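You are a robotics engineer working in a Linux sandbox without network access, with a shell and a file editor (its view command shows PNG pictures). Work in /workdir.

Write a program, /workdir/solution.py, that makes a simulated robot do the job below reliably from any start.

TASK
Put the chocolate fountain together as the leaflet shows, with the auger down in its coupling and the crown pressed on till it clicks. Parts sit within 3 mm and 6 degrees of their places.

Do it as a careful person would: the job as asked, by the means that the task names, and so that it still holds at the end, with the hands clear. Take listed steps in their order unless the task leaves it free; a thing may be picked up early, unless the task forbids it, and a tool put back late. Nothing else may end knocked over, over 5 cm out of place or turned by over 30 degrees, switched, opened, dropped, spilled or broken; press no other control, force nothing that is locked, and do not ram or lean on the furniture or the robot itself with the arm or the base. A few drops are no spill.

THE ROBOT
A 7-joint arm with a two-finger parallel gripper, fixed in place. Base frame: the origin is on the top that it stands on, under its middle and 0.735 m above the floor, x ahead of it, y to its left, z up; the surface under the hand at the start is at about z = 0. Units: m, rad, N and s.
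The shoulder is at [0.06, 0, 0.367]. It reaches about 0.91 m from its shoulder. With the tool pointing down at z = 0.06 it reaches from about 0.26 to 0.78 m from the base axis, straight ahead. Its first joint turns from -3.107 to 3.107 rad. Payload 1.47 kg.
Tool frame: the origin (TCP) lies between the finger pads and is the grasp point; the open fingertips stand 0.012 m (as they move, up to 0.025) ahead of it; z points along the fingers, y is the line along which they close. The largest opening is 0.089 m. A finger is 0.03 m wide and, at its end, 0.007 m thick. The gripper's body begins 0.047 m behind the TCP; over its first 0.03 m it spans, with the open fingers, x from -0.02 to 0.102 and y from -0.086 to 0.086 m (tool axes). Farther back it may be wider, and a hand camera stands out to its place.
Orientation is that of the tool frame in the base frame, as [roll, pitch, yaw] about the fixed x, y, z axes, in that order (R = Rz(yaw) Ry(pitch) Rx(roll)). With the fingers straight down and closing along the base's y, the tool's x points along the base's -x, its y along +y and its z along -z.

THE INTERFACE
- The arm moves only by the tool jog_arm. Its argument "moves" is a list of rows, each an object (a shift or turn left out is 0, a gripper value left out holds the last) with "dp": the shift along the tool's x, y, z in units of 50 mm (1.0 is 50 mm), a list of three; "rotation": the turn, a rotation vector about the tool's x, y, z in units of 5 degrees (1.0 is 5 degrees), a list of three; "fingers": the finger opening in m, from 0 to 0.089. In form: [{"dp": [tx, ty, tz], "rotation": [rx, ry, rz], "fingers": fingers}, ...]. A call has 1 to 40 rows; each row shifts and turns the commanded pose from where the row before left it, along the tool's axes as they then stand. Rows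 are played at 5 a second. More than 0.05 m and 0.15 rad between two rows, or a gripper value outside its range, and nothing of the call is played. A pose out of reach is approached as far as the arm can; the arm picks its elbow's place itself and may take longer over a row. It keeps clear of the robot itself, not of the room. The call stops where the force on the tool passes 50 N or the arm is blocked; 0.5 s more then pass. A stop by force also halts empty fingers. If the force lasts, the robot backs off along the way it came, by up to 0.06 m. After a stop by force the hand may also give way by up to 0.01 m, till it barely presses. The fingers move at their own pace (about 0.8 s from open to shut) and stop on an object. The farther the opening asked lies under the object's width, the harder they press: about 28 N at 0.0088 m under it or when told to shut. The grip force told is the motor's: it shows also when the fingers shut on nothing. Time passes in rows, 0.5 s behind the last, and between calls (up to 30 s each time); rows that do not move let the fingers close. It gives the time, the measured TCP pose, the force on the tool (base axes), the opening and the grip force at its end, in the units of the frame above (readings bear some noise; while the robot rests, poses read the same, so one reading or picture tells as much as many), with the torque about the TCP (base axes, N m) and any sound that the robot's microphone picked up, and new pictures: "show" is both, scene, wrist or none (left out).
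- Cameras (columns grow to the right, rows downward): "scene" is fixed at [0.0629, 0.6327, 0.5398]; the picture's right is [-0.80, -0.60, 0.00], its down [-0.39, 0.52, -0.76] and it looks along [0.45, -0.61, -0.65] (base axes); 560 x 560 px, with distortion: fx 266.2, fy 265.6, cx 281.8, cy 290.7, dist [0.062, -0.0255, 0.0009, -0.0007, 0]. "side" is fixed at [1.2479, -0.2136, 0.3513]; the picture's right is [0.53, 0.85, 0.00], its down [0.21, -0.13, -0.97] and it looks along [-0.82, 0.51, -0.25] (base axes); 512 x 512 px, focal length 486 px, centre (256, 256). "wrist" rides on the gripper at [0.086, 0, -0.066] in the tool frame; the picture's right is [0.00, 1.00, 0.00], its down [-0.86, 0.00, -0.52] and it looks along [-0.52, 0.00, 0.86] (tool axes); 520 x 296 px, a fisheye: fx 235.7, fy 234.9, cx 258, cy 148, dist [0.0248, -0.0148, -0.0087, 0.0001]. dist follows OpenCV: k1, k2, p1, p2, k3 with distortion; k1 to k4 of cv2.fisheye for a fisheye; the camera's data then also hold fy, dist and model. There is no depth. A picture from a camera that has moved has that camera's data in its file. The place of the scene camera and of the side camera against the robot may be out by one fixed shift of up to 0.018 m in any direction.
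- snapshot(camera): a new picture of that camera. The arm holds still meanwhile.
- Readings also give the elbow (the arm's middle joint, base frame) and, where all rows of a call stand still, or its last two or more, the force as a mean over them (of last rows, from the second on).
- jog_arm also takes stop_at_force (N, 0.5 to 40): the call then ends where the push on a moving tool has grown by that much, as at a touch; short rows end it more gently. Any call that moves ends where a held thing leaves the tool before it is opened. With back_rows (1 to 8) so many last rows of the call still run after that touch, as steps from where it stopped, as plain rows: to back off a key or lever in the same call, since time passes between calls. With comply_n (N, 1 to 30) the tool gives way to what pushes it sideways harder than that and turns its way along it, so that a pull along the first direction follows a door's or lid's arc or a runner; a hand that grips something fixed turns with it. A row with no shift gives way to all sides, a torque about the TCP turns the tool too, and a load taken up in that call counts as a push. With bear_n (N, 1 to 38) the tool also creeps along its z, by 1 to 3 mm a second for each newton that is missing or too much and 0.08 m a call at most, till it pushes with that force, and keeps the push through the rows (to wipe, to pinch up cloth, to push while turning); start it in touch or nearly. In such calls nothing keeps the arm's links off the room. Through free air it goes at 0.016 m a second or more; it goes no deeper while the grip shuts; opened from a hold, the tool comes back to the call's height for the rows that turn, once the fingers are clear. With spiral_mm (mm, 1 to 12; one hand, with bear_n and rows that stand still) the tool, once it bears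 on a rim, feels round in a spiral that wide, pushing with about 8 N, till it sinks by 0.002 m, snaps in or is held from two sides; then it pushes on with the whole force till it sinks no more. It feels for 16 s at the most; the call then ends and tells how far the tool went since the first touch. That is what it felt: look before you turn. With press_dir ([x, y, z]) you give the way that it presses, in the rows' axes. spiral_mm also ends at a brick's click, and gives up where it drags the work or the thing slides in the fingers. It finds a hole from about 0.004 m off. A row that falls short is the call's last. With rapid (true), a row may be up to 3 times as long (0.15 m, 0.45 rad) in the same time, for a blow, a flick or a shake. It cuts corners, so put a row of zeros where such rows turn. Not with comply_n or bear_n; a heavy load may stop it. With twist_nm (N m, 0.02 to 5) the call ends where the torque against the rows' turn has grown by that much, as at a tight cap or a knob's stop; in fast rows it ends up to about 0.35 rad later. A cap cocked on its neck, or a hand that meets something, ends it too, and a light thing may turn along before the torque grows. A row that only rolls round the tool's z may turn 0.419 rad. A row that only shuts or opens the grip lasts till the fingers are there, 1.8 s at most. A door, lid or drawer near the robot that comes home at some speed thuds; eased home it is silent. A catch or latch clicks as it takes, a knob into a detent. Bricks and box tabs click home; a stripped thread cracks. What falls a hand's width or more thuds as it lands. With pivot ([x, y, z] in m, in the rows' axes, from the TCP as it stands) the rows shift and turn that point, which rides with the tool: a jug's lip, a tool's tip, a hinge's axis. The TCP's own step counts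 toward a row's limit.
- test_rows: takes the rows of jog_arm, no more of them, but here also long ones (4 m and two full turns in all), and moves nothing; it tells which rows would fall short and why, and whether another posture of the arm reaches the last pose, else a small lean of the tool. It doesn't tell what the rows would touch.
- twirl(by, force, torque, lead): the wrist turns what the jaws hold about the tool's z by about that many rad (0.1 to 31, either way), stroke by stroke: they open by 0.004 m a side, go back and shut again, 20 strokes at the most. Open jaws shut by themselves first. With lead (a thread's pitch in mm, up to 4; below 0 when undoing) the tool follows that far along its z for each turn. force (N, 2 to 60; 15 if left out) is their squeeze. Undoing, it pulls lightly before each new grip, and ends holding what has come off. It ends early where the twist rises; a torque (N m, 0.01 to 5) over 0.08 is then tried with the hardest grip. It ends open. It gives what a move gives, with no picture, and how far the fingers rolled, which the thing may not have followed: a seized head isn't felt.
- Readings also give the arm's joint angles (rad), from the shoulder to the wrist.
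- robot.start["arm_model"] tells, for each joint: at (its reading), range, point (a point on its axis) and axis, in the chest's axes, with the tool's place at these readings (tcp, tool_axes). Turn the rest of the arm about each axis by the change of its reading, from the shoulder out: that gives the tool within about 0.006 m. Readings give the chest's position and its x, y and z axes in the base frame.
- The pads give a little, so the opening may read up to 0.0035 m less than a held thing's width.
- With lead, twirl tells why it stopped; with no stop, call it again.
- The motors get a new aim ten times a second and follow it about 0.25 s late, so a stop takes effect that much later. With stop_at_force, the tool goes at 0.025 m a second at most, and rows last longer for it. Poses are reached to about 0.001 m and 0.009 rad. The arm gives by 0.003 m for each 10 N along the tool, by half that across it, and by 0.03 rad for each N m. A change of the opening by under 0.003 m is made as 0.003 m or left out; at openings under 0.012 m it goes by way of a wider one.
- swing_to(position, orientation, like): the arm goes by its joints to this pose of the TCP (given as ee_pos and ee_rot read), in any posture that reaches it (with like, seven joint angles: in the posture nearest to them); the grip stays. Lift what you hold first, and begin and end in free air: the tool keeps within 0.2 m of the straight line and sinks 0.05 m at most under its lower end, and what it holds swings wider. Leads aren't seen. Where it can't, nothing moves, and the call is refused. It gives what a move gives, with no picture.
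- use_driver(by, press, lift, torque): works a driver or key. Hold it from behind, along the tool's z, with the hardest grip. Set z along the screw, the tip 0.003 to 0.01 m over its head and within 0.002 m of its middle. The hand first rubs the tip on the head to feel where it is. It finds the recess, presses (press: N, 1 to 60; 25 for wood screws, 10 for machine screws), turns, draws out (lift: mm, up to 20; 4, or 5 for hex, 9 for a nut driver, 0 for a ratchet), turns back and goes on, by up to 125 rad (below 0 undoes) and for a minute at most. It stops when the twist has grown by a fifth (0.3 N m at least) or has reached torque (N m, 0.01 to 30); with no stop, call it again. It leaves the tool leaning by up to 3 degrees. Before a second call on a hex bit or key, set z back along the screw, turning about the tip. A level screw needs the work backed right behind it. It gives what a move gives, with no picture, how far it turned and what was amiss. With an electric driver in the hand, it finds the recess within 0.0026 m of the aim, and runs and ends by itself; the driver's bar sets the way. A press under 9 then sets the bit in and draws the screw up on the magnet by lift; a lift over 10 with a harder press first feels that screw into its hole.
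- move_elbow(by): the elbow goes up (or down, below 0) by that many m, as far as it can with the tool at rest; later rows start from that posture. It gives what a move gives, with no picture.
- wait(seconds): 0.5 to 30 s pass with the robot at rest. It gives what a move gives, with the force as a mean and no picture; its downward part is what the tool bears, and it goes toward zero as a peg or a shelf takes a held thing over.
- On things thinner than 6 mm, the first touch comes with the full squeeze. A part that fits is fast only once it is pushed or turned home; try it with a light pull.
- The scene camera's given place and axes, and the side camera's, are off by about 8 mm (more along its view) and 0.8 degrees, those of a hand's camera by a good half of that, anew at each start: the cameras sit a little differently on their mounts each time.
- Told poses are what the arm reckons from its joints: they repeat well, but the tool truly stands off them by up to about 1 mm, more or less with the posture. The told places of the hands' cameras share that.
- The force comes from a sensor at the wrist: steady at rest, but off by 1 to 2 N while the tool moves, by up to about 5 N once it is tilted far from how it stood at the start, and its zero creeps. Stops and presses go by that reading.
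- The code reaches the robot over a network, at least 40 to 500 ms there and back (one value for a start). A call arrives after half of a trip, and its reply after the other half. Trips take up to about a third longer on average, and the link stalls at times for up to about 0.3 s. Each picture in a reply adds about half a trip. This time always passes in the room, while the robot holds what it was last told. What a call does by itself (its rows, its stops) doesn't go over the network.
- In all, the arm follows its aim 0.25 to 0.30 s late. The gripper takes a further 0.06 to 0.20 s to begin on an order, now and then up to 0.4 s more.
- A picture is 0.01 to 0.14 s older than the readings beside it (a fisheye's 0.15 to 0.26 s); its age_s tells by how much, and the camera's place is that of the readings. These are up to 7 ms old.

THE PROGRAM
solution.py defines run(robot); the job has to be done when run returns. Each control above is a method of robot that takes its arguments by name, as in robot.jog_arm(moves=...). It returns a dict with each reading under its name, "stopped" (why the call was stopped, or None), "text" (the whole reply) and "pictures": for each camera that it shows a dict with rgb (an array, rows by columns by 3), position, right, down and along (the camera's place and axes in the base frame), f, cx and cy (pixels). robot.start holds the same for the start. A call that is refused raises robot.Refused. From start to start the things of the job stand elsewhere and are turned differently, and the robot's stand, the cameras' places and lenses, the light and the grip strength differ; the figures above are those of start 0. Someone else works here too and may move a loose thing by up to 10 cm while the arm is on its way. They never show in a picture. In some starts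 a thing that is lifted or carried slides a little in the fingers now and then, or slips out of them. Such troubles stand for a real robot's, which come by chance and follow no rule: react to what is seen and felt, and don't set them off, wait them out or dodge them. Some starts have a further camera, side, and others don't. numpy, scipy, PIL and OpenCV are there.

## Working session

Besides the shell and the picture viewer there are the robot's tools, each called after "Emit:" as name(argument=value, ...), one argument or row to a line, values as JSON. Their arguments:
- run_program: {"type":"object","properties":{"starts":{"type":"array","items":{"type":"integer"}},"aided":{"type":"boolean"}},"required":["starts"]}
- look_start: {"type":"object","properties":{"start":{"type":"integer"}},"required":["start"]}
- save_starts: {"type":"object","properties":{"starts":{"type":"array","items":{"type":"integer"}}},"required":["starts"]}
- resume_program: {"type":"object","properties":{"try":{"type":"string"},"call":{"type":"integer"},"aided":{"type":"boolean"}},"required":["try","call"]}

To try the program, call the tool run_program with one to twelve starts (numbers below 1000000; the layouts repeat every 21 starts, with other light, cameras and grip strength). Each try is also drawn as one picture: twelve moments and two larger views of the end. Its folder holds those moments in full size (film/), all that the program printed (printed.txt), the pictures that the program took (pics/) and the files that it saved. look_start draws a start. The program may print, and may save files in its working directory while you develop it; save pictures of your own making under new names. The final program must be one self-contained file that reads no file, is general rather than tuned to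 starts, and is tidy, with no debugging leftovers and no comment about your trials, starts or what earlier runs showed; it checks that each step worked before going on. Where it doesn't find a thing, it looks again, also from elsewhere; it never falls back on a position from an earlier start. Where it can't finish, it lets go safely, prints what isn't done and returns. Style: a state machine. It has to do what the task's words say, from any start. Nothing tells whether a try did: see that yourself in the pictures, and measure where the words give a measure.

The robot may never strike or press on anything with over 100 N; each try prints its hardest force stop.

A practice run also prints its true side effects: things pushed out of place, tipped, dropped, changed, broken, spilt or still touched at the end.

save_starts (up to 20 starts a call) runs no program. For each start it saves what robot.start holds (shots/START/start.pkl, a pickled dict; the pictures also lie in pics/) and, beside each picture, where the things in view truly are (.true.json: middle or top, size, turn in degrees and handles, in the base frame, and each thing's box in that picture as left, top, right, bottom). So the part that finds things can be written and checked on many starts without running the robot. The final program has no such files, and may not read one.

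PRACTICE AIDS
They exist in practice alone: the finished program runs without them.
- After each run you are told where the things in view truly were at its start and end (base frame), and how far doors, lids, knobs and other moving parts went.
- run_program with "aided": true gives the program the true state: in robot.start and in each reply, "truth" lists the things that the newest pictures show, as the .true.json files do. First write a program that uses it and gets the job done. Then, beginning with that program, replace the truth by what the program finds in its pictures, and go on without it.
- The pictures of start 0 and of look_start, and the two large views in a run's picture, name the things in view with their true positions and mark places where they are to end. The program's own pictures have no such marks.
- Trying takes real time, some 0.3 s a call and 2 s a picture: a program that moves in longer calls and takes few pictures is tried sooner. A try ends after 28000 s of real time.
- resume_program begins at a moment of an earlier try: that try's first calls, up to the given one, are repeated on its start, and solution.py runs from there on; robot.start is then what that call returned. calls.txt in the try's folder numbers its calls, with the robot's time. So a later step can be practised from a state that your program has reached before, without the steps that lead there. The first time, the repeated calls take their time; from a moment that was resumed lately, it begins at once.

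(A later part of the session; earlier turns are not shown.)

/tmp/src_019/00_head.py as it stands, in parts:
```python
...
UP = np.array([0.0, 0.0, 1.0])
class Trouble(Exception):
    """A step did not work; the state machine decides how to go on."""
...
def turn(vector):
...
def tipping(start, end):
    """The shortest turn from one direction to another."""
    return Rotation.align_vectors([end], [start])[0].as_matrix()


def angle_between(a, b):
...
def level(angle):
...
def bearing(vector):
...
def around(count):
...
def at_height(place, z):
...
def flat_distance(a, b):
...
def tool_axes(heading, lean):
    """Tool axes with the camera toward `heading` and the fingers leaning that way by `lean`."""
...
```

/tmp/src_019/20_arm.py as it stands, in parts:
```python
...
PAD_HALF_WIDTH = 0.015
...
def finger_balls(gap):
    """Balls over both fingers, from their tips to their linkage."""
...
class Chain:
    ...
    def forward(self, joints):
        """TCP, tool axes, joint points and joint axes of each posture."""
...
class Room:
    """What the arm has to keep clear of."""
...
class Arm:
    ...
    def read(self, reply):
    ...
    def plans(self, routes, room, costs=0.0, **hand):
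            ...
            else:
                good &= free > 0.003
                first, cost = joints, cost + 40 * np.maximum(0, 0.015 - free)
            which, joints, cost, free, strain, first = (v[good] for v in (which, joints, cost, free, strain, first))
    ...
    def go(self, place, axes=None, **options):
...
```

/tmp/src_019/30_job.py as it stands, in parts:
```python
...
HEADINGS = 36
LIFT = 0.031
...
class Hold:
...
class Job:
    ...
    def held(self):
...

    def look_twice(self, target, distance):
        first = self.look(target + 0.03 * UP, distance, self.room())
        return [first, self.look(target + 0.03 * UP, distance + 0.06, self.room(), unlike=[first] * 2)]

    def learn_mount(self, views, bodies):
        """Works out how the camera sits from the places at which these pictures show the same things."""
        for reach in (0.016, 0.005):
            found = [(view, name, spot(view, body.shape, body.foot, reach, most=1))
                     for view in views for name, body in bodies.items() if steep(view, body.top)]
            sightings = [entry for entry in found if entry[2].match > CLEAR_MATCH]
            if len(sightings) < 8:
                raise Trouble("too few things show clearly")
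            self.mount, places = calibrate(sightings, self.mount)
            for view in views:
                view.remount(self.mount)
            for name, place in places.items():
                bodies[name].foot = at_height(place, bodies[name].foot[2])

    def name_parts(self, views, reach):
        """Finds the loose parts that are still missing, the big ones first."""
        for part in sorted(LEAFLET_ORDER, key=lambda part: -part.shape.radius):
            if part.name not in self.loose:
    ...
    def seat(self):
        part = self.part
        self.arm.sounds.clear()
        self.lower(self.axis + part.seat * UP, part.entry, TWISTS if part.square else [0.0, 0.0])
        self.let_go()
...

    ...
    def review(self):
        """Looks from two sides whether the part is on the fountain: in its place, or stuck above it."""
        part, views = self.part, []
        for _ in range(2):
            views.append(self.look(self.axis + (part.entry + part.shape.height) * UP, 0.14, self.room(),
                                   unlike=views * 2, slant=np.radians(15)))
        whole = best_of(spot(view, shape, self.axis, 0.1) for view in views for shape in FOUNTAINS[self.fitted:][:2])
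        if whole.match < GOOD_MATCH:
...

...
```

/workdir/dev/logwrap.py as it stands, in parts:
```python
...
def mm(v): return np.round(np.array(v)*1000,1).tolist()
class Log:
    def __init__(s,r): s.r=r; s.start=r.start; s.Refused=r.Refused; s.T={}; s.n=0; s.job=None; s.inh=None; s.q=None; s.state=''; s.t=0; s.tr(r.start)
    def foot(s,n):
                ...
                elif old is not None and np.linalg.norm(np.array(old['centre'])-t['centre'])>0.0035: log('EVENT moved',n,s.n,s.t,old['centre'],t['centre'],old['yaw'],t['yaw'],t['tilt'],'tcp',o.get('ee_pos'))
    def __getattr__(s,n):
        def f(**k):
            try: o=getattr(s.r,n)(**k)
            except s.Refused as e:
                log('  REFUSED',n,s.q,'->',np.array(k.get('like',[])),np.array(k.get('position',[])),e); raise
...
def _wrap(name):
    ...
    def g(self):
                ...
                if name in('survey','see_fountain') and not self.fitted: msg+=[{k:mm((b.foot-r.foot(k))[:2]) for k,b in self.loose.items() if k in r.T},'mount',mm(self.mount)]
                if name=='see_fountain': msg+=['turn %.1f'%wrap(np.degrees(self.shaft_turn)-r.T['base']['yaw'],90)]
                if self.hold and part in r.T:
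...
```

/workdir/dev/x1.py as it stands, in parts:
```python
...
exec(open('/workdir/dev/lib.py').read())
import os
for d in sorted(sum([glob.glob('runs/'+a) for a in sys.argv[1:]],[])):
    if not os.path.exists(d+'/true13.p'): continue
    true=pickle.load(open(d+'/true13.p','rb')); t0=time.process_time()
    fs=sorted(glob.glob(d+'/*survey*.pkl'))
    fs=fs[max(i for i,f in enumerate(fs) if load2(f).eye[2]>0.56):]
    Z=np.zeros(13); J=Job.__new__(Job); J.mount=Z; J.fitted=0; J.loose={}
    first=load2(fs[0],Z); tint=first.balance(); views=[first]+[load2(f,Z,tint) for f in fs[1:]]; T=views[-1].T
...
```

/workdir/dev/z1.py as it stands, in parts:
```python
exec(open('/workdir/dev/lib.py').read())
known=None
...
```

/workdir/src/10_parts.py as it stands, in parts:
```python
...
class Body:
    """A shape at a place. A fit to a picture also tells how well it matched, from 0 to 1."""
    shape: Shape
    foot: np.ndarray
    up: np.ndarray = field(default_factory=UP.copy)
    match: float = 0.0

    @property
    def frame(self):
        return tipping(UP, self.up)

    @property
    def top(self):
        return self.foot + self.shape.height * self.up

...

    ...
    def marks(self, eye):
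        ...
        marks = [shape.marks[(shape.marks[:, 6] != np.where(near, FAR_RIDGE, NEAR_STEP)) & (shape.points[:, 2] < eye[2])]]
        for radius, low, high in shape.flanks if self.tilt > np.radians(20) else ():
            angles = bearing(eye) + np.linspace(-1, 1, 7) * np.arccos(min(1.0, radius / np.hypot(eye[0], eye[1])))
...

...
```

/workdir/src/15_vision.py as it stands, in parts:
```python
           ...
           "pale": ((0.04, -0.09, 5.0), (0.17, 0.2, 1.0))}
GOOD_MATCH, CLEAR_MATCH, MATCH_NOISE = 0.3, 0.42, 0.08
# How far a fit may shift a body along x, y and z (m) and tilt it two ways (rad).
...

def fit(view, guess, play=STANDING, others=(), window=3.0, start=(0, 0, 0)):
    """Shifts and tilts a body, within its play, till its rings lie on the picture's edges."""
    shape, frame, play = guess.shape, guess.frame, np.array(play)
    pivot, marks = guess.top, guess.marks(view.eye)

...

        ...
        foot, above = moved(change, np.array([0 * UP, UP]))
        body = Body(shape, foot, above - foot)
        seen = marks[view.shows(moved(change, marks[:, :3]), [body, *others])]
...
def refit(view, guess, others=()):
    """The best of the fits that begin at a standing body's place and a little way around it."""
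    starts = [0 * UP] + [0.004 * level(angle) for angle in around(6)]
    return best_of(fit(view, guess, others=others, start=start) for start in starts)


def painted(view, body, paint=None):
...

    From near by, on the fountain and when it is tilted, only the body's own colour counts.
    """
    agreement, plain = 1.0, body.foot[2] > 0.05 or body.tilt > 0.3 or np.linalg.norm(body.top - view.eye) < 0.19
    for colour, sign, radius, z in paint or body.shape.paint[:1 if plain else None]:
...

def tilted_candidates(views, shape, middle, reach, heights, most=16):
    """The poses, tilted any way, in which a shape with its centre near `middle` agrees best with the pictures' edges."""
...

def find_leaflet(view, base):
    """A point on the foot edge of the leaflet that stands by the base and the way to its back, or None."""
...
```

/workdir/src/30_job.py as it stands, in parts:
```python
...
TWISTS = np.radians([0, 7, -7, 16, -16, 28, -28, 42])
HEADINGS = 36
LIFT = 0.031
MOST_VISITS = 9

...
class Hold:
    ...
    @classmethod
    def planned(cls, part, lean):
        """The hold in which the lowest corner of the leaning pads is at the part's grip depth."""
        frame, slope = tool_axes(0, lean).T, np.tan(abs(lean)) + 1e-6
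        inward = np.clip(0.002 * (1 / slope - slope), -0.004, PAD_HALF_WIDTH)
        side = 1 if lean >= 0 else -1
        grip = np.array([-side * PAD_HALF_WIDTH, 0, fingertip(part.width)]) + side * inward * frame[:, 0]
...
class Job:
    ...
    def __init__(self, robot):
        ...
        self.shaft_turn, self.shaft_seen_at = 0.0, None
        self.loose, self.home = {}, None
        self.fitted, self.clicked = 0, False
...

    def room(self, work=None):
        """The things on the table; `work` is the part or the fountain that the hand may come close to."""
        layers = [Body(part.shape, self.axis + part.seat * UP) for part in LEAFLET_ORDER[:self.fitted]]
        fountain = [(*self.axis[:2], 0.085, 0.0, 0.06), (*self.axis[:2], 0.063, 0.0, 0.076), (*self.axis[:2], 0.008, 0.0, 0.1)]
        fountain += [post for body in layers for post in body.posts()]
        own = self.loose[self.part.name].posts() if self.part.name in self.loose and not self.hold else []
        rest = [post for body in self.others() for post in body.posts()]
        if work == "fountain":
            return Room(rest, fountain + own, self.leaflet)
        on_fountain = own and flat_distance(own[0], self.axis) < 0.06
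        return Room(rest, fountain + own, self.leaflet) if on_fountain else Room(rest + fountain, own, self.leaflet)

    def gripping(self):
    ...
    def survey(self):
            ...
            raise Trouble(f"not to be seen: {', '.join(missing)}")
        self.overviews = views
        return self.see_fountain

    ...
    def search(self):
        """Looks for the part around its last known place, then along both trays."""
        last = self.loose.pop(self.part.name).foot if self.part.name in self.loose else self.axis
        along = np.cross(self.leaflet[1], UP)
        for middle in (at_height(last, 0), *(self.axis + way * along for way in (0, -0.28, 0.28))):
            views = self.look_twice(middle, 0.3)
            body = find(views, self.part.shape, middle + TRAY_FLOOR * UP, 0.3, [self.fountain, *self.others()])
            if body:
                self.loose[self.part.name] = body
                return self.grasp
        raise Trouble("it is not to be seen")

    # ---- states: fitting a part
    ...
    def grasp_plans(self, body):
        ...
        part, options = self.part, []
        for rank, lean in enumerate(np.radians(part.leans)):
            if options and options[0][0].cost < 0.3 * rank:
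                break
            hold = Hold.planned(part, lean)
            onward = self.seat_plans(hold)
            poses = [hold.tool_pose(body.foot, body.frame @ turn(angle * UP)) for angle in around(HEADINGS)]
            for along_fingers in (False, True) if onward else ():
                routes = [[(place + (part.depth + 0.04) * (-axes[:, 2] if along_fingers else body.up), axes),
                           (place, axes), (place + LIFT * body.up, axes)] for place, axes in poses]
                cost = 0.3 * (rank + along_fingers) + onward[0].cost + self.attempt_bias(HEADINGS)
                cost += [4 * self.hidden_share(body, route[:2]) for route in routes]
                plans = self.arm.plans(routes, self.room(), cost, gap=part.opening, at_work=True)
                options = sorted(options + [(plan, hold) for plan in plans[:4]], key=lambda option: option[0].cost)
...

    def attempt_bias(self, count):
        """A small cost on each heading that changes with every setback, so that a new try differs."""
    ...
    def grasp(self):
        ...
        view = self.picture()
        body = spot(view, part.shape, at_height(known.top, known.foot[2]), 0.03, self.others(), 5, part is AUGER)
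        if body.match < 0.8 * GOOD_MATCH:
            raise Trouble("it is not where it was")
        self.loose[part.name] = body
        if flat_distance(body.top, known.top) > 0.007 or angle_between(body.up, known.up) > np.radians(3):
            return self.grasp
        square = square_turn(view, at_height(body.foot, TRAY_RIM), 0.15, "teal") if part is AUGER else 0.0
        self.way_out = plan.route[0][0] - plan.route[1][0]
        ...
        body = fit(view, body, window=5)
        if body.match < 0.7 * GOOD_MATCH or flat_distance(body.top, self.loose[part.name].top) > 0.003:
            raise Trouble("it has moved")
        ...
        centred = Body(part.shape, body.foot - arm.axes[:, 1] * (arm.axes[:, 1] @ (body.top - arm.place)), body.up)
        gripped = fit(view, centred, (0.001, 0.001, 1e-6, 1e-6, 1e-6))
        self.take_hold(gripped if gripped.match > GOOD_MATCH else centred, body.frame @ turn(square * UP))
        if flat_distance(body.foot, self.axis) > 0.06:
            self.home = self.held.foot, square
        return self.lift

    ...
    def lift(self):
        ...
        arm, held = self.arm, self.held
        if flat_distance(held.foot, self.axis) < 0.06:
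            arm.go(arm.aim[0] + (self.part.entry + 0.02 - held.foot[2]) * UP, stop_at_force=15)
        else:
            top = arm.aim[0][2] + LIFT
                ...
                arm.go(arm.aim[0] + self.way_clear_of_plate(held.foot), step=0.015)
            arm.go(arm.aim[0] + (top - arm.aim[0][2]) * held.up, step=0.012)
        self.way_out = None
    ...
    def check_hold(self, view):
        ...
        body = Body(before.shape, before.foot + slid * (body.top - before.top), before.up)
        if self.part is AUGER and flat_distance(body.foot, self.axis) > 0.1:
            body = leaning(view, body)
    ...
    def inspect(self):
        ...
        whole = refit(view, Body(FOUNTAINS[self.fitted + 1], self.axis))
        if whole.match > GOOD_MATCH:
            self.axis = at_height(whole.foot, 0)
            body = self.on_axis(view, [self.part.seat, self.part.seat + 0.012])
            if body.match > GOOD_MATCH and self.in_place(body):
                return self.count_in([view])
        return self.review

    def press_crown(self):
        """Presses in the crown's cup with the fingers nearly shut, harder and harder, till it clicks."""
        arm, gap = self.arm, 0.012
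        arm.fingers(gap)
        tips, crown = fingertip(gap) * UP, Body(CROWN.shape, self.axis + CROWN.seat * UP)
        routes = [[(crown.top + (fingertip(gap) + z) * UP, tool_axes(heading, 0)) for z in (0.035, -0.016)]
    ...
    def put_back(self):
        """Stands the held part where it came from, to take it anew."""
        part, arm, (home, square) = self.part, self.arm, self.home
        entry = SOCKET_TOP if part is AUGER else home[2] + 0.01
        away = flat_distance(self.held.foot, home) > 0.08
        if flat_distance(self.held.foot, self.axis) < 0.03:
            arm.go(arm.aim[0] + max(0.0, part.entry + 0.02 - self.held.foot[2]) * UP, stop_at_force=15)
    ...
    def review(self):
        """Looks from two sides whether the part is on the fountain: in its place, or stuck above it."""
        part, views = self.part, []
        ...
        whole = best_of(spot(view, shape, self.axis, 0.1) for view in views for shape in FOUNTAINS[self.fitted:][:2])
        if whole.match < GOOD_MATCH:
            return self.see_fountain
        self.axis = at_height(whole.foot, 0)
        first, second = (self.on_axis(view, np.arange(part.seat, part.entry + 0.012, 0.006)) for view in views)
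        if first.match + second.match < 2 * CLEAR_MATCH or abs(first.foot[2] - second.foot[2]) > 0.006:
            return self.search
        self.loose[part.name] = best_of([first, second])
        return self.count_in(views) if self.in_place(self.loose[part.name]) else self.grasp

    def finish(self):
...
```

View /tmp/a.png

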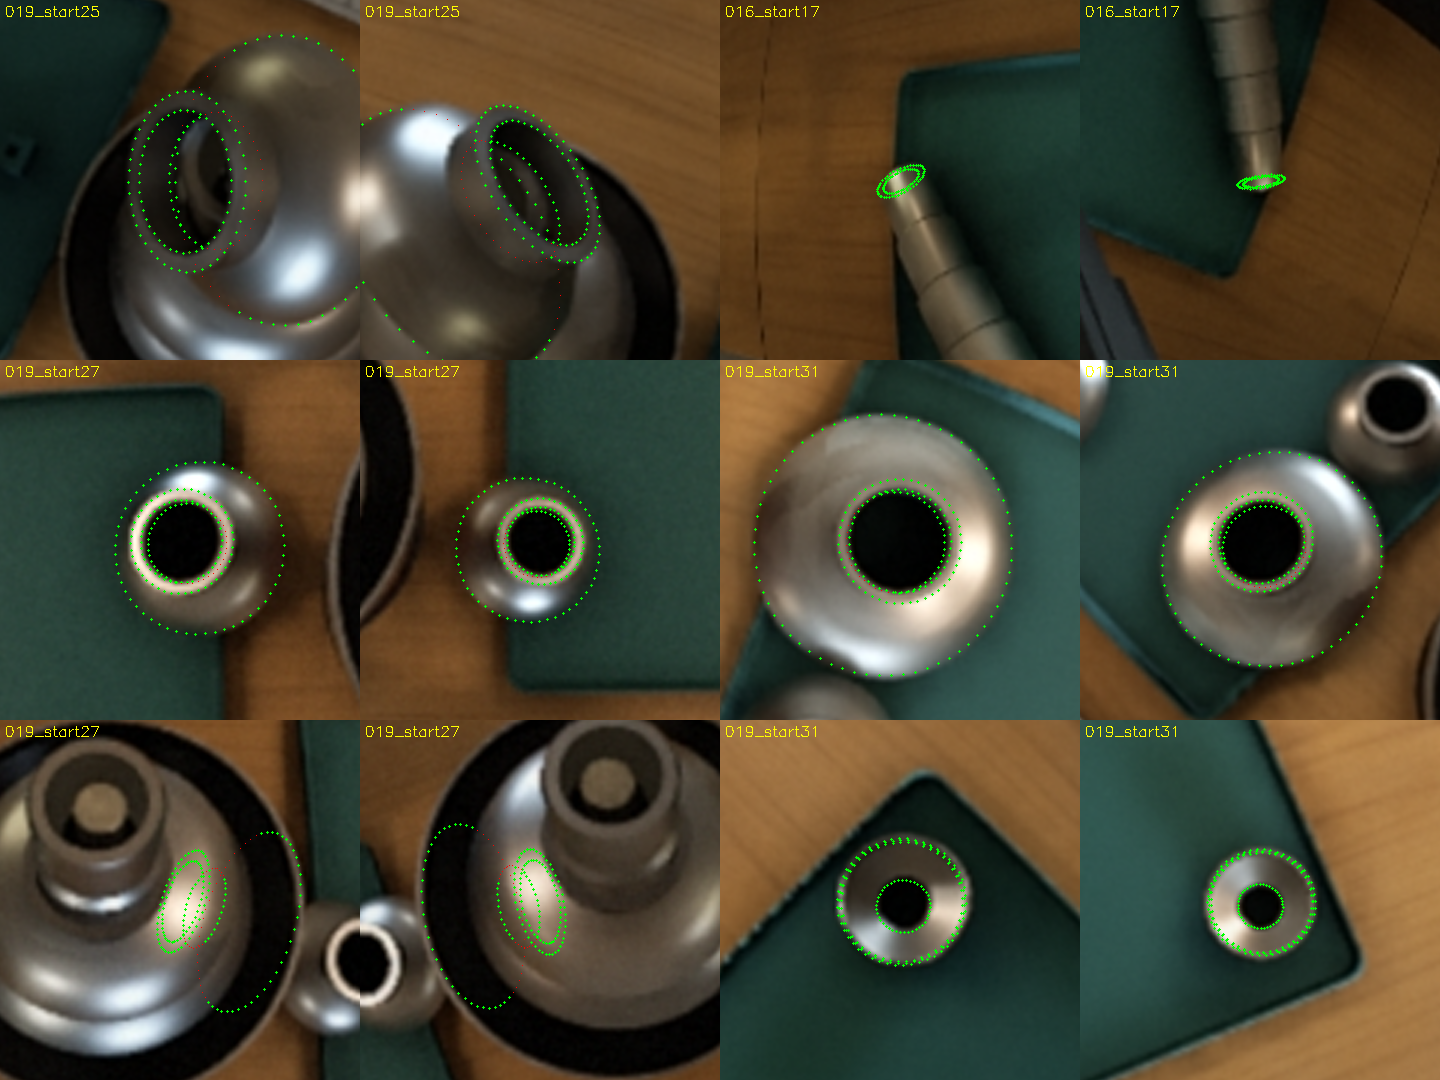

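```bash
cd /workdir; cat > /tmp/e2.py <<'E'
import sys; sys.path.insert(0,'/workdir/dev')
from sub import *
sub('/workdir/src/00_head.py',[
('''    return Rotation.align_vectors([end], [start])[0].as_matrix()
''','''    axis = np.cross(start, end)
    return turn(axis * angle_between(start, end) / (np.linalg.norm(axis) + 1e-12))
'''),
])
sub('/workdir/src/10_parts.py',[
('''    """A shape at a place. A fit to a picture also tells how well it matched, from 0 to 1."""
''','''    """A shape at a place; askew if it does not stand level. A fit to a picture tells how well it matched, from 0 to 1."""
'''),
('''    match: float = 0.0
''','''    match: float = 0.0
    askew: bool = False
'''),
('''    @property
    def tilt(self):''','''    @property
    def centre(self):
        return (self.foot + self.top) / 2

    @property
    def tilt(self):'''),
])
sub('/workdir/src/15_vision.py',[
('GOOD_MATCH, CLEAR_MATCH, MATCH_NOISE = 0.3, 0.42, 0.08','GOOD_MATCH, CLEAR_MATCH, SURE_MATCH, MATCH_NOISE = 0.3, 0.42, 0.5, 0.08'),
('''def fit(view, guess, play=STANDING, others=(), window=3.0, start=(0, 0, 0)):
    """Shifts and tilts a body, within its play, till its rings lie on the picture's edges."""
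    shape, frame, play = guess.shape, guess.frame, np.array(play)
''','''def play_of(body):
    return np.array(ASKEW if body.askew else STANDING)


def fit(view, guess, play=None, others=(), window=3.0, start=(0, 0, 0)):
    """Shifts and tilts a body, within its play, till its marks lie on the picture's edges."""
    shape, frame, play = guess.shape, guess.frame, play_of(guess) if play is None else np.array(play)
'''),
('body = Body(shape, foot, above - foot)','body = Body(shape, foot, above - foot, askew=guess.askew)'),
('''    """The best of the fits that begin at a standing body's place and a little way around it."""
    starts = [0 * UP] + [0.004 * level(angle) for angle in around(6)]
    return best_of(fit(view, guess, others=others, start=start) for start in starts)
''','''    """The best of the fits that begin at a body's place and a little way around it."""
    starts = [0 * UP] + [0.004 * level(angle) for angle in around(6)]
    return best_of(fit(view, guess, others=others, start=start + z * UP)
                   for start in starts for z in ((-0.006, 0, 0.006) if guess.askew else (0,)))
'''),
('body.foot[2] > 0.05 or body.tilt > 0.3 or','body.foot[2] > 0.05 or body.askew or'),
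("when it is tilted, only","when it is askew, only"),
])
between('/workdir/src/15_vision.py','def tilted_candidates','def find_leaflet','''def askew_candidates(views, shape, middle, reach, heights):
    """For each tilt, the place near `middle` at which a shape agrees best with the pictures' edges.

    Its lowest point lies between the two heights.
    """
    pitch, size = np.array([0.003, 0.003, 0.006]), np.hypot(shape.radius, shape.height / 2)
    corner = at_height(middle - reach, heights[0])
    cells = np.ceil(np.array([2 * reach, 2 * reach, heights[1] - heights[0]]) / pitch).astype(int)
    margin = (size / pitch).astype(int) + 2
    grid = corner + pitch * (np.moveaxis(np.indices(cells + 2 * margin), 0, -1) - margin * [1, 1, 0])
    volumes = []
    for view in views:
        edges, pixels = grain_of(view.image), view.project(grid).reshape(len(grid), -1, 2).astype(np.float32)
        blur = 0.0018 / view.pixel_size(at_height(middle, np.mean(heights)))
        volumes.append([cv2.remap(cv2.GaussianBlur(layer, (0, 0), blur), pixels, None, cv2.INTER_LINEAR)
                        .reshape(grid.shape[:3]) for layer in (edges.real, edges.imag)])
    for tilt in np.arange(0, np.radians(104 if shape.flanks else 75), 0.2):
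        for heading in around(1 + int(2 * np.pi * np.sin(tilt) / min(0.3, 0.011 / size))):
            body = Body(shape, at_height(middle, 0), np.cos(tilt) * UP + np.sin(tilt) * level(heading), askew=True)
            body.foot += at_height(middle - body.centre, np.mean(heights) - body.lowest)
            origin, score = at_height(middle, np.mean(heights)), np.zeros(cells, np.float32)
            for view, (real, imaginary) in zip(views, volumes):
                marks = body.marks(view.eye)
                marks = marks[~body.hides(view.eye, body.placed(marks[:, :3]))][::1 + len(marks) // 70]
                points = body.placed(marks[:, :3])
                tangents = view.project(body.placed(marks[:, :3] + 1e-4 * marks[:, 3:6])) - view.project(points)
                ways = -np.exp(2j * np.arctan2(tangents[:, 1], tangents[:, 0])) / max(len(marks), 30) / len(views)
                for way, cell in zip(ways.tolist(), np.round((points - origin) / pitch).astype(int) + margin * [1, 1, 0]):
                    box = tuple(map(slice, cell, cell + cells))
                    score += way.real * real[box] + way.imag * imaginary[box]
            cell = np.unravel_index(score.argmax(), cells)
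            body.foot, body.match = body.foot - origin + corner + pitch * cell, score[cell]
            yield body


def settle(views, body):
    """Fits a body with all its play to several pictures in turn, and keeps it from sinking into the table."""
    body = Body(body.shape, body.foot, body.up, askew=True)
    for window in (4, 2):
        for view in views:
            body = fit(view, body, window=window)
            body.foot = body.foot - min(0.0, body.lowest) * UP
    body.match = np.mean([fit(view, body, play_of(body) / 8, window=1.5).match * painted(view, body) for view in views])
    return body


def find_askew(views, shape, middle, reach, heights, taken):
    """The shape as it lies or leans near `middle`, off the places that are taken, or None."""
    guesses = sorted(askew_candidates(views, shape, middle, reach, heights), key=lambda body: -body.match)
    bodies = [settle(views, body) for body in guesses[:20]]
    return max((body for body in bodies if body.match > SURE_MATCH
                and all(np.linalg.norm(body.top - other.top) > 0.015 for other in taken)),
               key=lambda body: body.match, default=None)


''')
sub('/workdir/src/20_arm.py',[
('good &= free > 0.003\n','good &= (free > 0.003) & np.isfinite(cost)\n'),
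])
sub('/workdir/src/30_job.py',[
('''HEADINGS = 36
''','''HEADINGS = 36
LYING, LYING_LEANS = np.radians(60), (70, 62, 78, 86)
'''),
('''    def planned(cls, part, lean):
        """The hold in which the lowest corner of the leaning pads is at the part's grip depth."""
        frame, slope = tool_axes(0, lean).T, np.tan(abs(lean)) + 1e-6
        inward = np.clip(0.002 * (1 / slope - slope), -0.004, PAD_HALF_WIDTH)
''','''    def planned(cls, part, lean, lying=False):
        """The hold in which one corner of the leaning pads is at the part's grip depth.

        The other corner does not reach past the side on which the part lies.
        """
        frame, slope = tool_axes(0, lean).T, np.tan(abs(lean)) + 1e-6
        inward = np.clip(0.002 * (1 / slope - slope), -0.004, PAD_HALF_WIDTH)
        if lying:
            inward = max(inward, 2 * PAD_HALF_WIDTH * np.cos(lean) - max(part.width / 2 - 0.003, 0.0065))
'''),
('self.loose, self.home = {}, None','self.loose, self.homes = {}, {}'),
('''        own = self.loose[self.part.name].posts() if self.part.name in self.loose and not self.hold else []
        rest = [post for body in self.others() for post in body.posts()]
        if work == "fountain":
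            return Room(rest, fountain + own, self.leaflet)
        on_fountain = own and flat_distance(own[0], self.axis) < 0.06
        return Room(rest, fountain + own, self.leaflet) if on_fountain else Room(rest + fountain, own, self.leaflet)
''','''        body = None if self.hold else self.loose.get(self.part.name)
        own, rest = body.posts() if body else [], [post for other in self.others() for post in other.posts()]
        if work == "fountain" or body and self.on_fountain(body):
            over = [post for post in fountain if body and body.askew and post[4] > body.top[2] + 0.02]
            return Room(rest + over, fountain + own, self.leaflet)
        return Room(rest + fountain, own, self.leaflet)

    def on_fountain(self, body):
        return flat_distance(body.centre, self.axis) < 0.1 and body.lowest > 0.06
'''),
('''        self.overviews = views
''','''        self.overviews, self.homes = views, {name: (body.foot, 0.0) for name, body in self.loose.items()}
'''),
('''        """Looks for the part around its last known place, then along both trays."""
        last = self.loose.pop(self.part.name).foot if self.part.name in self.loose else self.axis
        along = np.cross(self.leaflet[1], UP)
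        for middle in (at_height(last, 0), *(self.axis + way * along for way in (0, -0.28, 0.28))):
            views = self.look_twice(middle, 0.3)
            body = find(views, self.part.shape, middle + TRAY_FLOOR * UP, 0.3, [self.fountain, *self.others()])
            if body:
                self.loose[self.part.name] = body
                return self.grasp
        raise Trouble("it is not to be seen")
''','''        """Looks for the part, standing or askew, around its last known place, then along both trays."""
        part, along = self.part, np.cross(self.leaflet[1], UP)
        last = self.loose.pop(part.name).foot if part.name in self.loose else self.axis
        for middle in (at_height(last, 0), *(self.axis + way * along for way in (0, -0.28, 0.28))):
            views, taken = self.look_twice(middle, 0.3), [self.fountain, *self.others()]
            body = find(views, part.shape, middle + TRAY_FLOOR * UP, 0.3, taken)
            body = self.as_it_stands(views, body) if body else find_askew(views, part.shape, middle, 0.2, (0, 0.018), taken)
            if body:
                self.loose[part.name] = body
                return self.grasp
        raise Trouble("it is not to be seen")

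    @staticmethod
    def as_it_stands(views, body):
        """A part that seems to stand on a tray may stand on the table beside it, or askew on its rim."""
        askew = settle(views, body)
        if askew.tilt > np.radians(6) and not body.shape.flanks:
            return askew
        on_tray = max(painted(view, body, (("teal", 1, body.shape.radius + 0.006, 0),)) for view in views) > 0.5
        return Body(body.shape, at_height(body.foot, TRAY_FLOOR * on_tray))
'''),
('''        for rank, lean in enumerate(np.radians(part.leans)):
            if options and options[0][0].cost < 0.3 * rank:
                break
            hold = Hold.planned(part, lean)
            onward = self.seat_plans(hold)
            poses = [hold.tool_pose(body.foot, body.frame @ turn(angle * UP)) for angle in around(HEADINGS)]
            for along_fingers in (False, True) if onward else ():
                routes = [[(place + (part.depth + 0.04) * (-axes[:, 2] if along_fingers else body.up), axes),
                           (place, axes), (place + LIFT * body.up, axes)] for place, axes in poses]
                cost = 0.3 * (rank + along_fingers) + onward[0].cost + self.attempt_bias(HEADINGS)
                cost += [4 * self.hidden_share(body, route[:2]) for route in routes]
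''','''        for rank, lean in enumerate(np.radians(LYING_LEANS if body.tilt > LYING else part.leans)):
            if options and options[0][0].cost < 0.3 * rank:
                break
            hold = Hold.planned(part, lean, body.tilt > LYING)
            onward = self.seat_plans(hold)
            poses = [hold.tool_pose(body.foot, body.frame @ turn(angle * UP)) for angle in bearing(body.up) + around(HEADINGS)]
            for along_fingers in (False, True)[body.askew:] if onward else ():
                routes = [[(place + (part.depth + 0.04) * (-axes[:, 2] if along_fingers else body.up), axes),
                           (place, axes), (place + LIFT * UP, axes)] for place, axes in poses]
                cost = 0.3 * (rank + along_fingers) + onward[0].cost + self.attempt_bias(HEADINGS)
                cost += [4 * self.hidden_share(body, route[:2]) + self.slant_cost(body, *route[1]) for route in routes]
'''),
('''    def attempt_bias(self, count):''','''    def slant_cost(self, body, place, axes):
        """A part that is askew is best taken from above, and never with a finger under its lowest point."""
        if not body.askew:
            return 0.0
        lowest = (place + finger_balls(self.part.opening)[:, :3] @ axes.T)[:, 2].min()
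        return 4 * abs(axes[2, 1]) + 2 * (1 + axes[2, 2]) if lowest > body.lowest + 0.003 else np.inf

    def attempt_bias(self, count):'''),
('''        body = spot(view, part.shape, at_height(known.top, known.foot[2]), 0.03, self.others(), 5, part is AUGER)
''','''        middle = at_height(known.foot, known.top[2] - part.shape.height)
        body = refit(view, known) if known.askew else spot(view, part.shape, middle, 0.03, self.others(), 5, part is AUGER)
'''),
('''        if flat_distance(body.top, known.top) > 0.007 or angle_between(body.up, known.up) > np.radians(3):
            return self.grasp
''','''        if np.linalg.norm(body.top - known.top) > 0.007 or angle_between(body.up, known.up) > np.radians(5):
            return self.grasp
        axes = tipping(known.up, body.up) @ axes
'''),
('flat_distance(body.top, self.loose[part.name].top) > 0.003:','np.linalg.norm(body.top - self.loose[part.name].top) > 0.003 * (1 + body.askew):'),
('''        gripped = fit(view, centred, (0.001, 0.001, 1e-6, 1e-6, 1e-6))
        self.take_hold(gripped if gripped.match > GOOD_MATCH else centred, body.frame @ turn(square * UP))
        if flat_distance(body.foot, self.axis) > 0.06:
            self.home = self.held.foot, square
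''','''        gripped = fit(view, centred, play_of(body) / 5)
        gripped = gripped if gripped.match > GOOD_MATCH else centred
        self.take_hold(gripped, gripped.frame @ turn(square * UP))
        if not body.askew and not self.on_fountain(body):
            self.homes[part.name] = gripped.foot, square
'''),
('''        if flat_distance(held.foot, self.axis) < 0.06:
            arm.go(arm.aim[0] + (self.part.entry + 0.02 - held.foot[2]) * UP, stop_at_force=15)
''','''        if self.on_fountain(held):
            arm.go(arm.aim[0] + max(LIFT, self.part.entry + 0.02 - held.lowest) * UP, stop_at_force=15)
'''),
('(top - arm.aim[0][2]) * held.up, step','(top - arm.aim[0][2]) * (held.up if self.part is AUGER and held.tilt < LYING else UP), step'),
('''        if self.part is AUGER and flat_distance(body.foot, self.axis) > 0.1:''','''        if self.part is AUGER and body.tilt < LYING and flat_distance(body.foot, self.axis) > 0.1:'''),
('''        part, arm, (home, square) = self.part, self.arm, self.home
''','''        part, arm, (home, square) = self.part, self.arm, self.homes[self.part.name]
'''),
('''away = flat_distance(self.held.foot, home) > 0.08
''','''away = flat_distance(self.held.foot, home) > 0.08 or self.held.tilt > np.radians(4)
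'''),
('''        """Looks from two sides whether the part is on the fountain: in its place, or stuck above it."""''',
 '''        """Looks from two sides whether the part is on the fountain: in its place, stuck above it or askew."""'''),
('''        if whole.match < GOOD_MATCH:
            return self.see_fountain
        self.axis = at_height(whole.foot, 0)
        first, second = (self.on_axis(view, np.arange(part.seat, part.entry + 0.012, 0.006)) for view in views)
        if first.match + second.match < 2 * CLEAR_MATCH or abs(first.foot[2] - second.foot[2]) > 0.006:
            return self.search
        self.loose[part.name] = best_of([first, second])
        return self.count_in(views) if self.in_place(self.loose[part.name]) else self.grasp
''','''        if whole.match > GOOD_MATCH:
            self.axis = at_height(whole.foot, 0)
            first, second = (self.on_axis(view, np.arange(part.seat, part.entry + 0.012, 0.006)) for view in views)
            if first.match + second.match > 2 * CLEAR_MATCH and abs(first.foot[2] - second.foot[2]) < 0.006:
                self.loose[part.name] = best_of([first, second])
                return self.count_in(views) if self.in_place(self.loose[part.name]) else self.grasp
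        body = find_askew(views, part.shape, self.axis, 0.09, (0.07, part.entry + 0.02), self.layers())
        if body:
            self.loose[part.name] = body
            return self.grasp
        return self.search if whole.match > GOOD_MATCH else self.see_fountain
'''),
('''    def room(self, work=None):''','''    def layers(self):
        return [Body(part.shape, self.axis + part.seat * UP) for part in LEAFLET_ORDER[:self.fitted]]

    def room(self, work=None):'''),
('''        layers = [Body(part.shape, self.axis + part.seat * UP) for part in LEAFLET_ORDER[:self.fitted]]
        fountain = [(''','''        fountain = [('''),
('for body in layers for post','for body in self.layers() for post'),
])
sub('/workdir/dev/logwrap.py',[
('''            try: o=getattr(s.r,n)(**k)
''','''            if n=='swing_to' and DROP and s.state=='carry' and s.job.hold:
                o=s.drop(k)
                if o: return o
            try: o=getattr(s.r,n)(**k)
'''),
('''    def __getattr__(s,n):''','''    def drop(s,k):
        J=s.job; name=J.part.name; a=J.arm
        if name not in s.plan: return None
        near=flat_distance(J.hold.body(np.array(k['position']),Rotation.from_euler('xyz',k['orientation']).as_matrix()).foot,J.axis)<0.08
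        mode=s.plan[name]
        if mode=='early': f=RNG.uniform(0.3,1)
        elif mode=='mid' and near: f=RNG.uniform(0.3,0.9)
        elif mode=='late' and near and J.hold.body(np.array(k['position']),Rotation.from_euler('xyz',k['orientation']).as_matrix()).foot[2]<J.part.entry+0.035: f=1
        else: return None
        del s.plan[name]
        q=a.joints+f*(np.array(k['like'])-a.joints); p,R,_,_=a.chain.forward(q); p=p[0]+(mode=='late')*at_height(RNG.normal(0,0.005,3),0); R=turn(RNG.normal(0,0.07,3))@R[0]
        try: s.r.swing_to(position=p.tolist(),like=q.tolist(),orientation=Rotation.from_matrix(R).as_euler('xyz').tolist())
        except s.Refused: return None
        s.r.jog_arm(moves=[{'fingers':J.part.width+0.012}]*2,show='none'); s.r.jog_arm(moves=[{'fingers':max(0.0,J.part.width-0.012)}]*2,show='none')
        o=s.r.wait(seconds=1.0); s.n+=4; s.t=o['t']; s.tr(o); o['stopped']='DROPPED'
        log('EVENT DROP',name,mode,'%.2f'%f,'from',mm(J.hold.body(p,R).foot),'axis',mm(J.axis[:2]),'->',s.T[name]['centre'],s.T[name]['tilt'])
        return o
    def __getattr__(s,n):'''),
('''class Log:
''','''import os
DROP=False
START=int(os.getcwd().split('start')[-1]) if 'start' in os.getcwd() else int(_time.time())
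RNG=np.random.default_rng(START)
class Log:
    plan={n:str(RNG.choice(m)) for n,m in (('basin',['','','early','mid','late']),('tower',['early','early','mid','late']),('large tier',['','early','mid','late']),('medium tier',['','early','mid','late']),('small tier',['','mid','late']),('crown',['early','mid','late']))}
'''),
("""                if name=='see_fountain': msg+=""","""                if name in('search','review','grasp') and part in self.loose and part in r.T and not self.hold:
                    b=self.loose[part]; msg+=['seen',mm(b.centre-r.T[part]['centre']),'tilt %.0f/%s m %.2f'%(np.degrees(b.tilt),r.T[part]['tilt'],b.match),b.askew]
                if name=='see_fountain': msg+="""),
])
E
python /tmp/e2.py; cat > dev/mk.sh <<'E'
#!/bin/sh
cd /workdir
if [ "$1" = final ]; then cat src/*.py > solution.py; else cat src/*.py dev/logwrap.py > solution.py; fi
[ "$1" = drop ] && sed -i 's/^DROP=False/DROP=True/' solution.py
python -m py_compile solution.py && wc -l solution.py
E
cat > dev/z3.py <<'E'
exec(open('/workdir/dev/lib.py').read())
cases=[('019_start25','281','287','small',1),('016_start17','141','144','tower',0),('019_start27','309','312','small',0),('019_start31','203','206','large',0),('019_start27','300','306','small',1),('019_start31','320','323','crown',0)]
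for r,a,b,k,onf in cases:
    vs=[load2(glob.glob(f'/workdir/runs/{r}/{n}_*.pkl')[0]) for n in (a,b)]
    t=vs[1].T[k]; c=np.array(t['centre']); sh=SH[k]
    t0=time.time()
    if onf: b=find_askew(vs,sh,tfoot(vs[0],'base'),0.09,(0.07,0.25),[])
    else: b=find_askew(vs,sh,at_height(c,0)+[0.05,-0.04,0],0.2,(0,0.018),[])
    print(r,k,'true',c*1000,t['tilt'],'time %.1f'%(time.time()-t0))
    if b: print('   ',(b.centre-c)*1000,'tilt %.1f hd %.0f'%(np.degrees(b.tilt),np.degrees(bearing(b.up))),'m %.2f'%b.match,'low %.0f'%(b.lowest*1000))
E
OMP_NUM_THREADS=1 python dev/z3.py; OMP_NUM_THREADS=1 python dev/z1.py | grep -v "^  "; OMP_NUM_THREADS=1 python dev/feas2.py 0 | tail -12
```

```text
019_start25 small true [456. 256. 230.] 47 time 1.9
    [-0.85 -0.03 -0.18] tilt 46.1 hd -139 m 0.69 low 191
016_start17 tower true [ 87. 280.  26.] 94 time 17.5
019_start27 small true [ 356. -190.   25.] 10 time 3.9
    [0.29 0.04 1.02] tilt 8.7 hd -167 m 0.69 low 5
019_start31 large true [575. 316.  24.] 4 time 6.6
    [ 0.26  0.68 -1.93] tilt 5.8 hd -8 m 0.74 low 1
019_start27 small true [ 356. -190.   25.] 10 time 2.0
    [126.01  20.28 105.11] tilt 70.0 hd 111 m 0.56 low 88
019_start31 crown true [788. 218.  19.] 0 time 2.6
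    [ 0.06  0.71 -3.49] tilt 2.9 hd 10 m 0.72 low 0
102 up [-0.  0.  1.] foot [290.34 281.57   4.  ] top [290.34 281.57 137.  ] 0.5194539823732037
107 up [-0.  0.  1.] foot [290.69 282.79   4.  ] top [290.69 282.79 137.  ] 0.6207279208598979
112 up [-0.  0.  1.] foot [290.48 281.75   4.  ] top [290.48 281.75 137.  ] 0.5794229185444274
117 up [-0.  0.  1.] foot [290.64 282.81   4.  ] top [290.64 282.81 137.  ] 0.7058613885861796
122 up [-0.  0.  1.] foot [290.23 281.62   4.  ] top [290.23 281.62 137.  ] 0.6129695124461433
175 up [-0. -0.  1.] foot [291.38 280.93   4.  ] top [291.38 280.93 137.  ] 0.7159232926382544
0 11s bas 2:30>3:13|cou 2:27>3:13|aug 1:32>2:23|tow 1:25>2:22|sie 2:39>2:19|lar 3:11>2:22|med 2:16>2:21|sma 2:11>2:18|cro 2:34>2:22
```

```bash
cd /workdir; cat > dev/z4.py <<'E'
exec(open('/workdir/dev/lib.py').read())
def dm(v,b,scale=2):
    im=cv2.resize(v.rgb[:,:,::-1].copy(),None,fx=scale,fy=scale,interpolation=cv2.INTER_CUBIC)
    for p in v.project(b.placed(b.marks(v.eye)[:,:3])): cv2.circle(im,tuple(np.round((p+.5)*scale-.5).astype(int).tolist()),1,(0,255,0),-1)
    return im
r,a,b,k=sys.argv[1:5]
vs=[load2(glob.glob(f'/workdir/runs/{r}/{n}_*.pkl')[0]) for n in (a,b)]
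t=vs[1].T[k]; c=np.array(t['centre']); sh=SH[k]; print(t,[v.eye for v in vs])
cs=list(askew_candidates(vs,sh,tfoot(vs[0],'base'),0.09,(0.07,0.25)) if len(sys.argv)>5 else askew_candidates(vs,sh,at_height(c,0)+[0.05,-0.04,0],0.2,(0,0.018)))
cs=sorted(cs,key=lambda b:-b.match)[:20]
bs=sorted([(settle(vs,b),b) for b in cs],key=lambda x:-x[0].match)
for b,b0 in bs[:8]: print('   ',(b.centre-c)*1000,'tilt %.1f hd %.0f'%(np.degrees(b.tilt),np.degrees(bearing(b.up))),'m %.2f'%b.match,'coarse %.2f'%b0.match,(b0.centre-c)*1000,'%.0f'%np.degrees(b0.tilt),'low %.0f'%(b.lowest*1000))
grid([cv2.resize(dm(v,bs[0][0]),None,fx=.7,fy=.7) for v in vs],2)
E
OMP_NUM_THREADS=1 python dev/z4.py 016_start17 141 144 tower
```

```text
{'name': 'fountain tower', 'centre': [0.087, 0.28, 0.026], 'size': [0.049, 0.049, 0.16], 'yaw': -147.0, 'tilt': 94, 'foot_top_z': [-0.013, 0.066]} [array([0.36, 0.32, 0.34]), array([0.34, 0.39, 0.4 ])]
    [123.84  24.4   57.03] tilt 10.0 hd -149 m 0.44 coarse 0.41 [126.    18.    57.25] 11 low 0
    [122.15  28.95  57.27] tilt 10.9 hd -132 m 0.44 coarse 0.43 [123.    30.    57.25] 11 low 0
    [115.51  36.07  57.36] tilt 12.3 hd -112 m 0.43 coarse 0.39 [114.    36.    57.25] 11 low 0
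    [123.6   22.14  56.87] tilt 9.2 hd -157 m 0.42 coarse 0.36 [123.     9.    57.25] 11 low 0
    [-6.37 -1.96 -2.68] tilt 92.0 hd 126 m 0.42 coarse 0.43 [ 9.   -3.    8.15] 103 low 0
    [31.5   6.59 50.72] tilt 47.0 hd -0 m 0.42 coarse 0.39 [33.    6.   47.24] 46 low 4
    [10.33 -2.58  6.2 ] tilt 101.6 hd 142 m 0.42 coarse 0.36 [12.   -3.    8.15] 103 low 0
    [-16.11   9.24   1.3 ] tilt 97.9 hd -53 m 0.40 coarse 0.36 [-15.     9.    -2.49] 92 low 0
```

View /tmp/a.png

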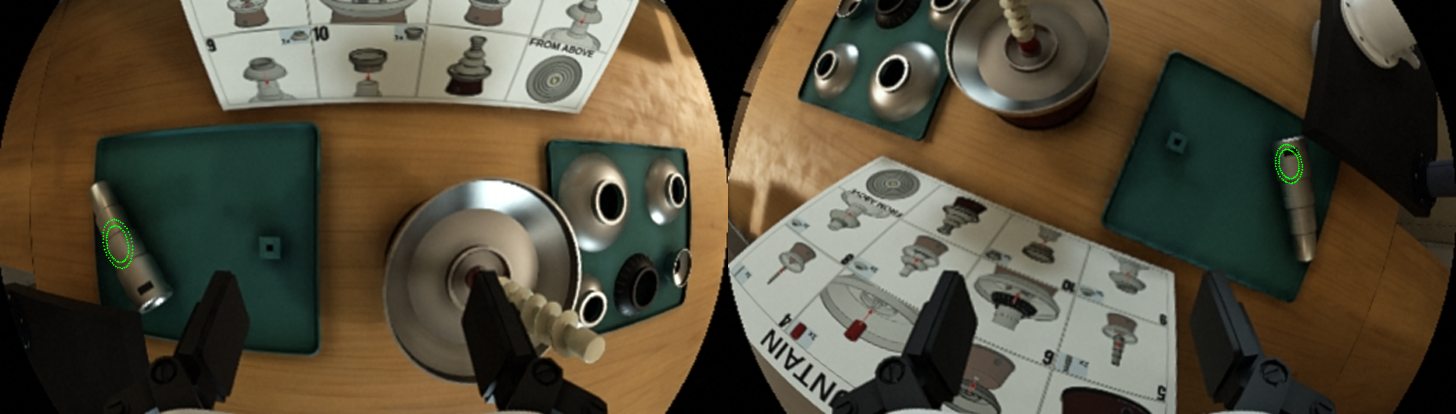

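```bash
cd /workdir; cat > /tmp/e3.py <<'E'
import sys; sys.path.insert(0,'/workdir/dev')
from sub import *
sub('/workdir/src/10_parts.py',[
('in shape.flanks if self.tilt > np.radians(20) else ():','in shape.flanks if self.askew else ():'),
])
sub('/workdir/src/15_vision.py',[
('''    """The shape as it lies or leans near `middle`, off the places that are taken, or None."""
    guesses = sorted(askew_candidates(views, shape, middle, reach, heights), key=lambda body: -body.match)
    bodies = [settle(views, body) for body in guesses[:20]]
    return max((body for body in bodies if body.match > SURE_MATCH
                and all(np.linalg.norm(body.top - other.top) > 0.015 for other in taken)),
               key=lambda body: body.match, default=None)
''','''    """The pose in which a shape that lies or leans near `middle` matches best, off the places that are taken."""
    guesses = sorted(askew_candidates(views, shape, middle, reach, heights), key=lambda body: -body.match)
    bodies = [settle(views, body) for body in guesses[:30]]
    for body in bodies:
        body.match *= all(np.linalg.norm(body.top - other.top) > 0.015 for other in taken)
    return best_of(bodies)
'''),
])
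sub('/workdir/src/30_job.py',[
('''    def look_twice(self, target, distance):
        first = self.look(target + 0.03 * UP, distance, self.room())
        return [first, self.look(target + 0.03 * UP, distance + 0.06, self.room(), unlike=[first] * 2)]
''','''    def look_twice(self, target, distance):
        first = self.look(target + 0.03 * UP, distance, self.room())
        return [first, self.look(target + 0.03 * UP, distance + 0.06, self.room(), unlike=[first] * 2)]

    def look_from_two_sides(self, target, distance):
        first = self.look(target, distance, self.room(), slant=np.radians(15))
        return [first, self.look(target, distance, self.room(), unlike=[first] * 2, slant=np.radians(15))]

    def make_out(self, views, middle, reach, heights):
        """The part as it lies or leans in these pictures, if a closer look bears that out; else None."""
        part, taken = self.part, self.layers() + self.others()
        body = find_askew(views, part.shape, middle, reach, heights, taken)
        if body.match < GOOD_MATCH:
            return None
        self.loose[part.name] = body
        views = self.look_from_two_sides(body.centre, 0.19)
        del self.loose[part.name]
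        heights = np.maximum(heights[0], body.lowest + np.array([-0.02, 0.02]))
        body = find_askew(views, part.shape, body.centre, 0.03, heights, taken)
        return body if body.match > SURE_MATCH else None
'''),
('''            views, taken = self.look_twice(middle, 0.3), [self.fountain, *self.others()]
            body = find(views, part.shape, middle + TRAY_FLOOR * UP, 0.3, taken)
            body = self.as_it_stands(views, body) if body else find_askew(views, part.shape, middle, 0.2, (0, 0.018), taken)
''','''            views = self.look_twice(middle, 0.3)
            body = find(views, part.shape, middle + TRAY_FLOOR * UP, 0.3, [self.fountain, *self.others()])
            body = self.as_it_stands(views, body) if body else self.make_out(views, middle, 0.22, (0, 0.018))
'''),
('''        part, views = self.part, []
        for _ in range(2):
            views.append(self.look(self.axis + (part.entry + part.shape.height) * UP, 0.14, self.room(),
                                   unlike=views * 2, slant=np.radians(15)))
''','''        part = self.part
        views = self.look_from_two_sides(self.axis + (part.entry + part.shape.height) * UP, 0.14)
'''),
('''        body = find_askew(views, part.shape, self.axis, 0.09, (0.07, part.entry + 0.02), self.layers())
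        if body:
            self.loose[part.name] = body
            return self.grasp
        return self.search if whole.match > GOOD_MATCH else self.see_fountain
''','''        last = self.loose.get(part.name)
        body = self.make_out(views, self.axis, 0.09, (0.07, part.entry + 0.02))
        self.loose.update({part.name: body or last} if body or last else {})
        if body:
            return self.grasp
        return self.search if whole.match > GOOD_MATCH else self.see_fountain
'''),
])
E
python /tmp/e3.py; dev/mk.sh drop
```

```text
1730 solution.py
```

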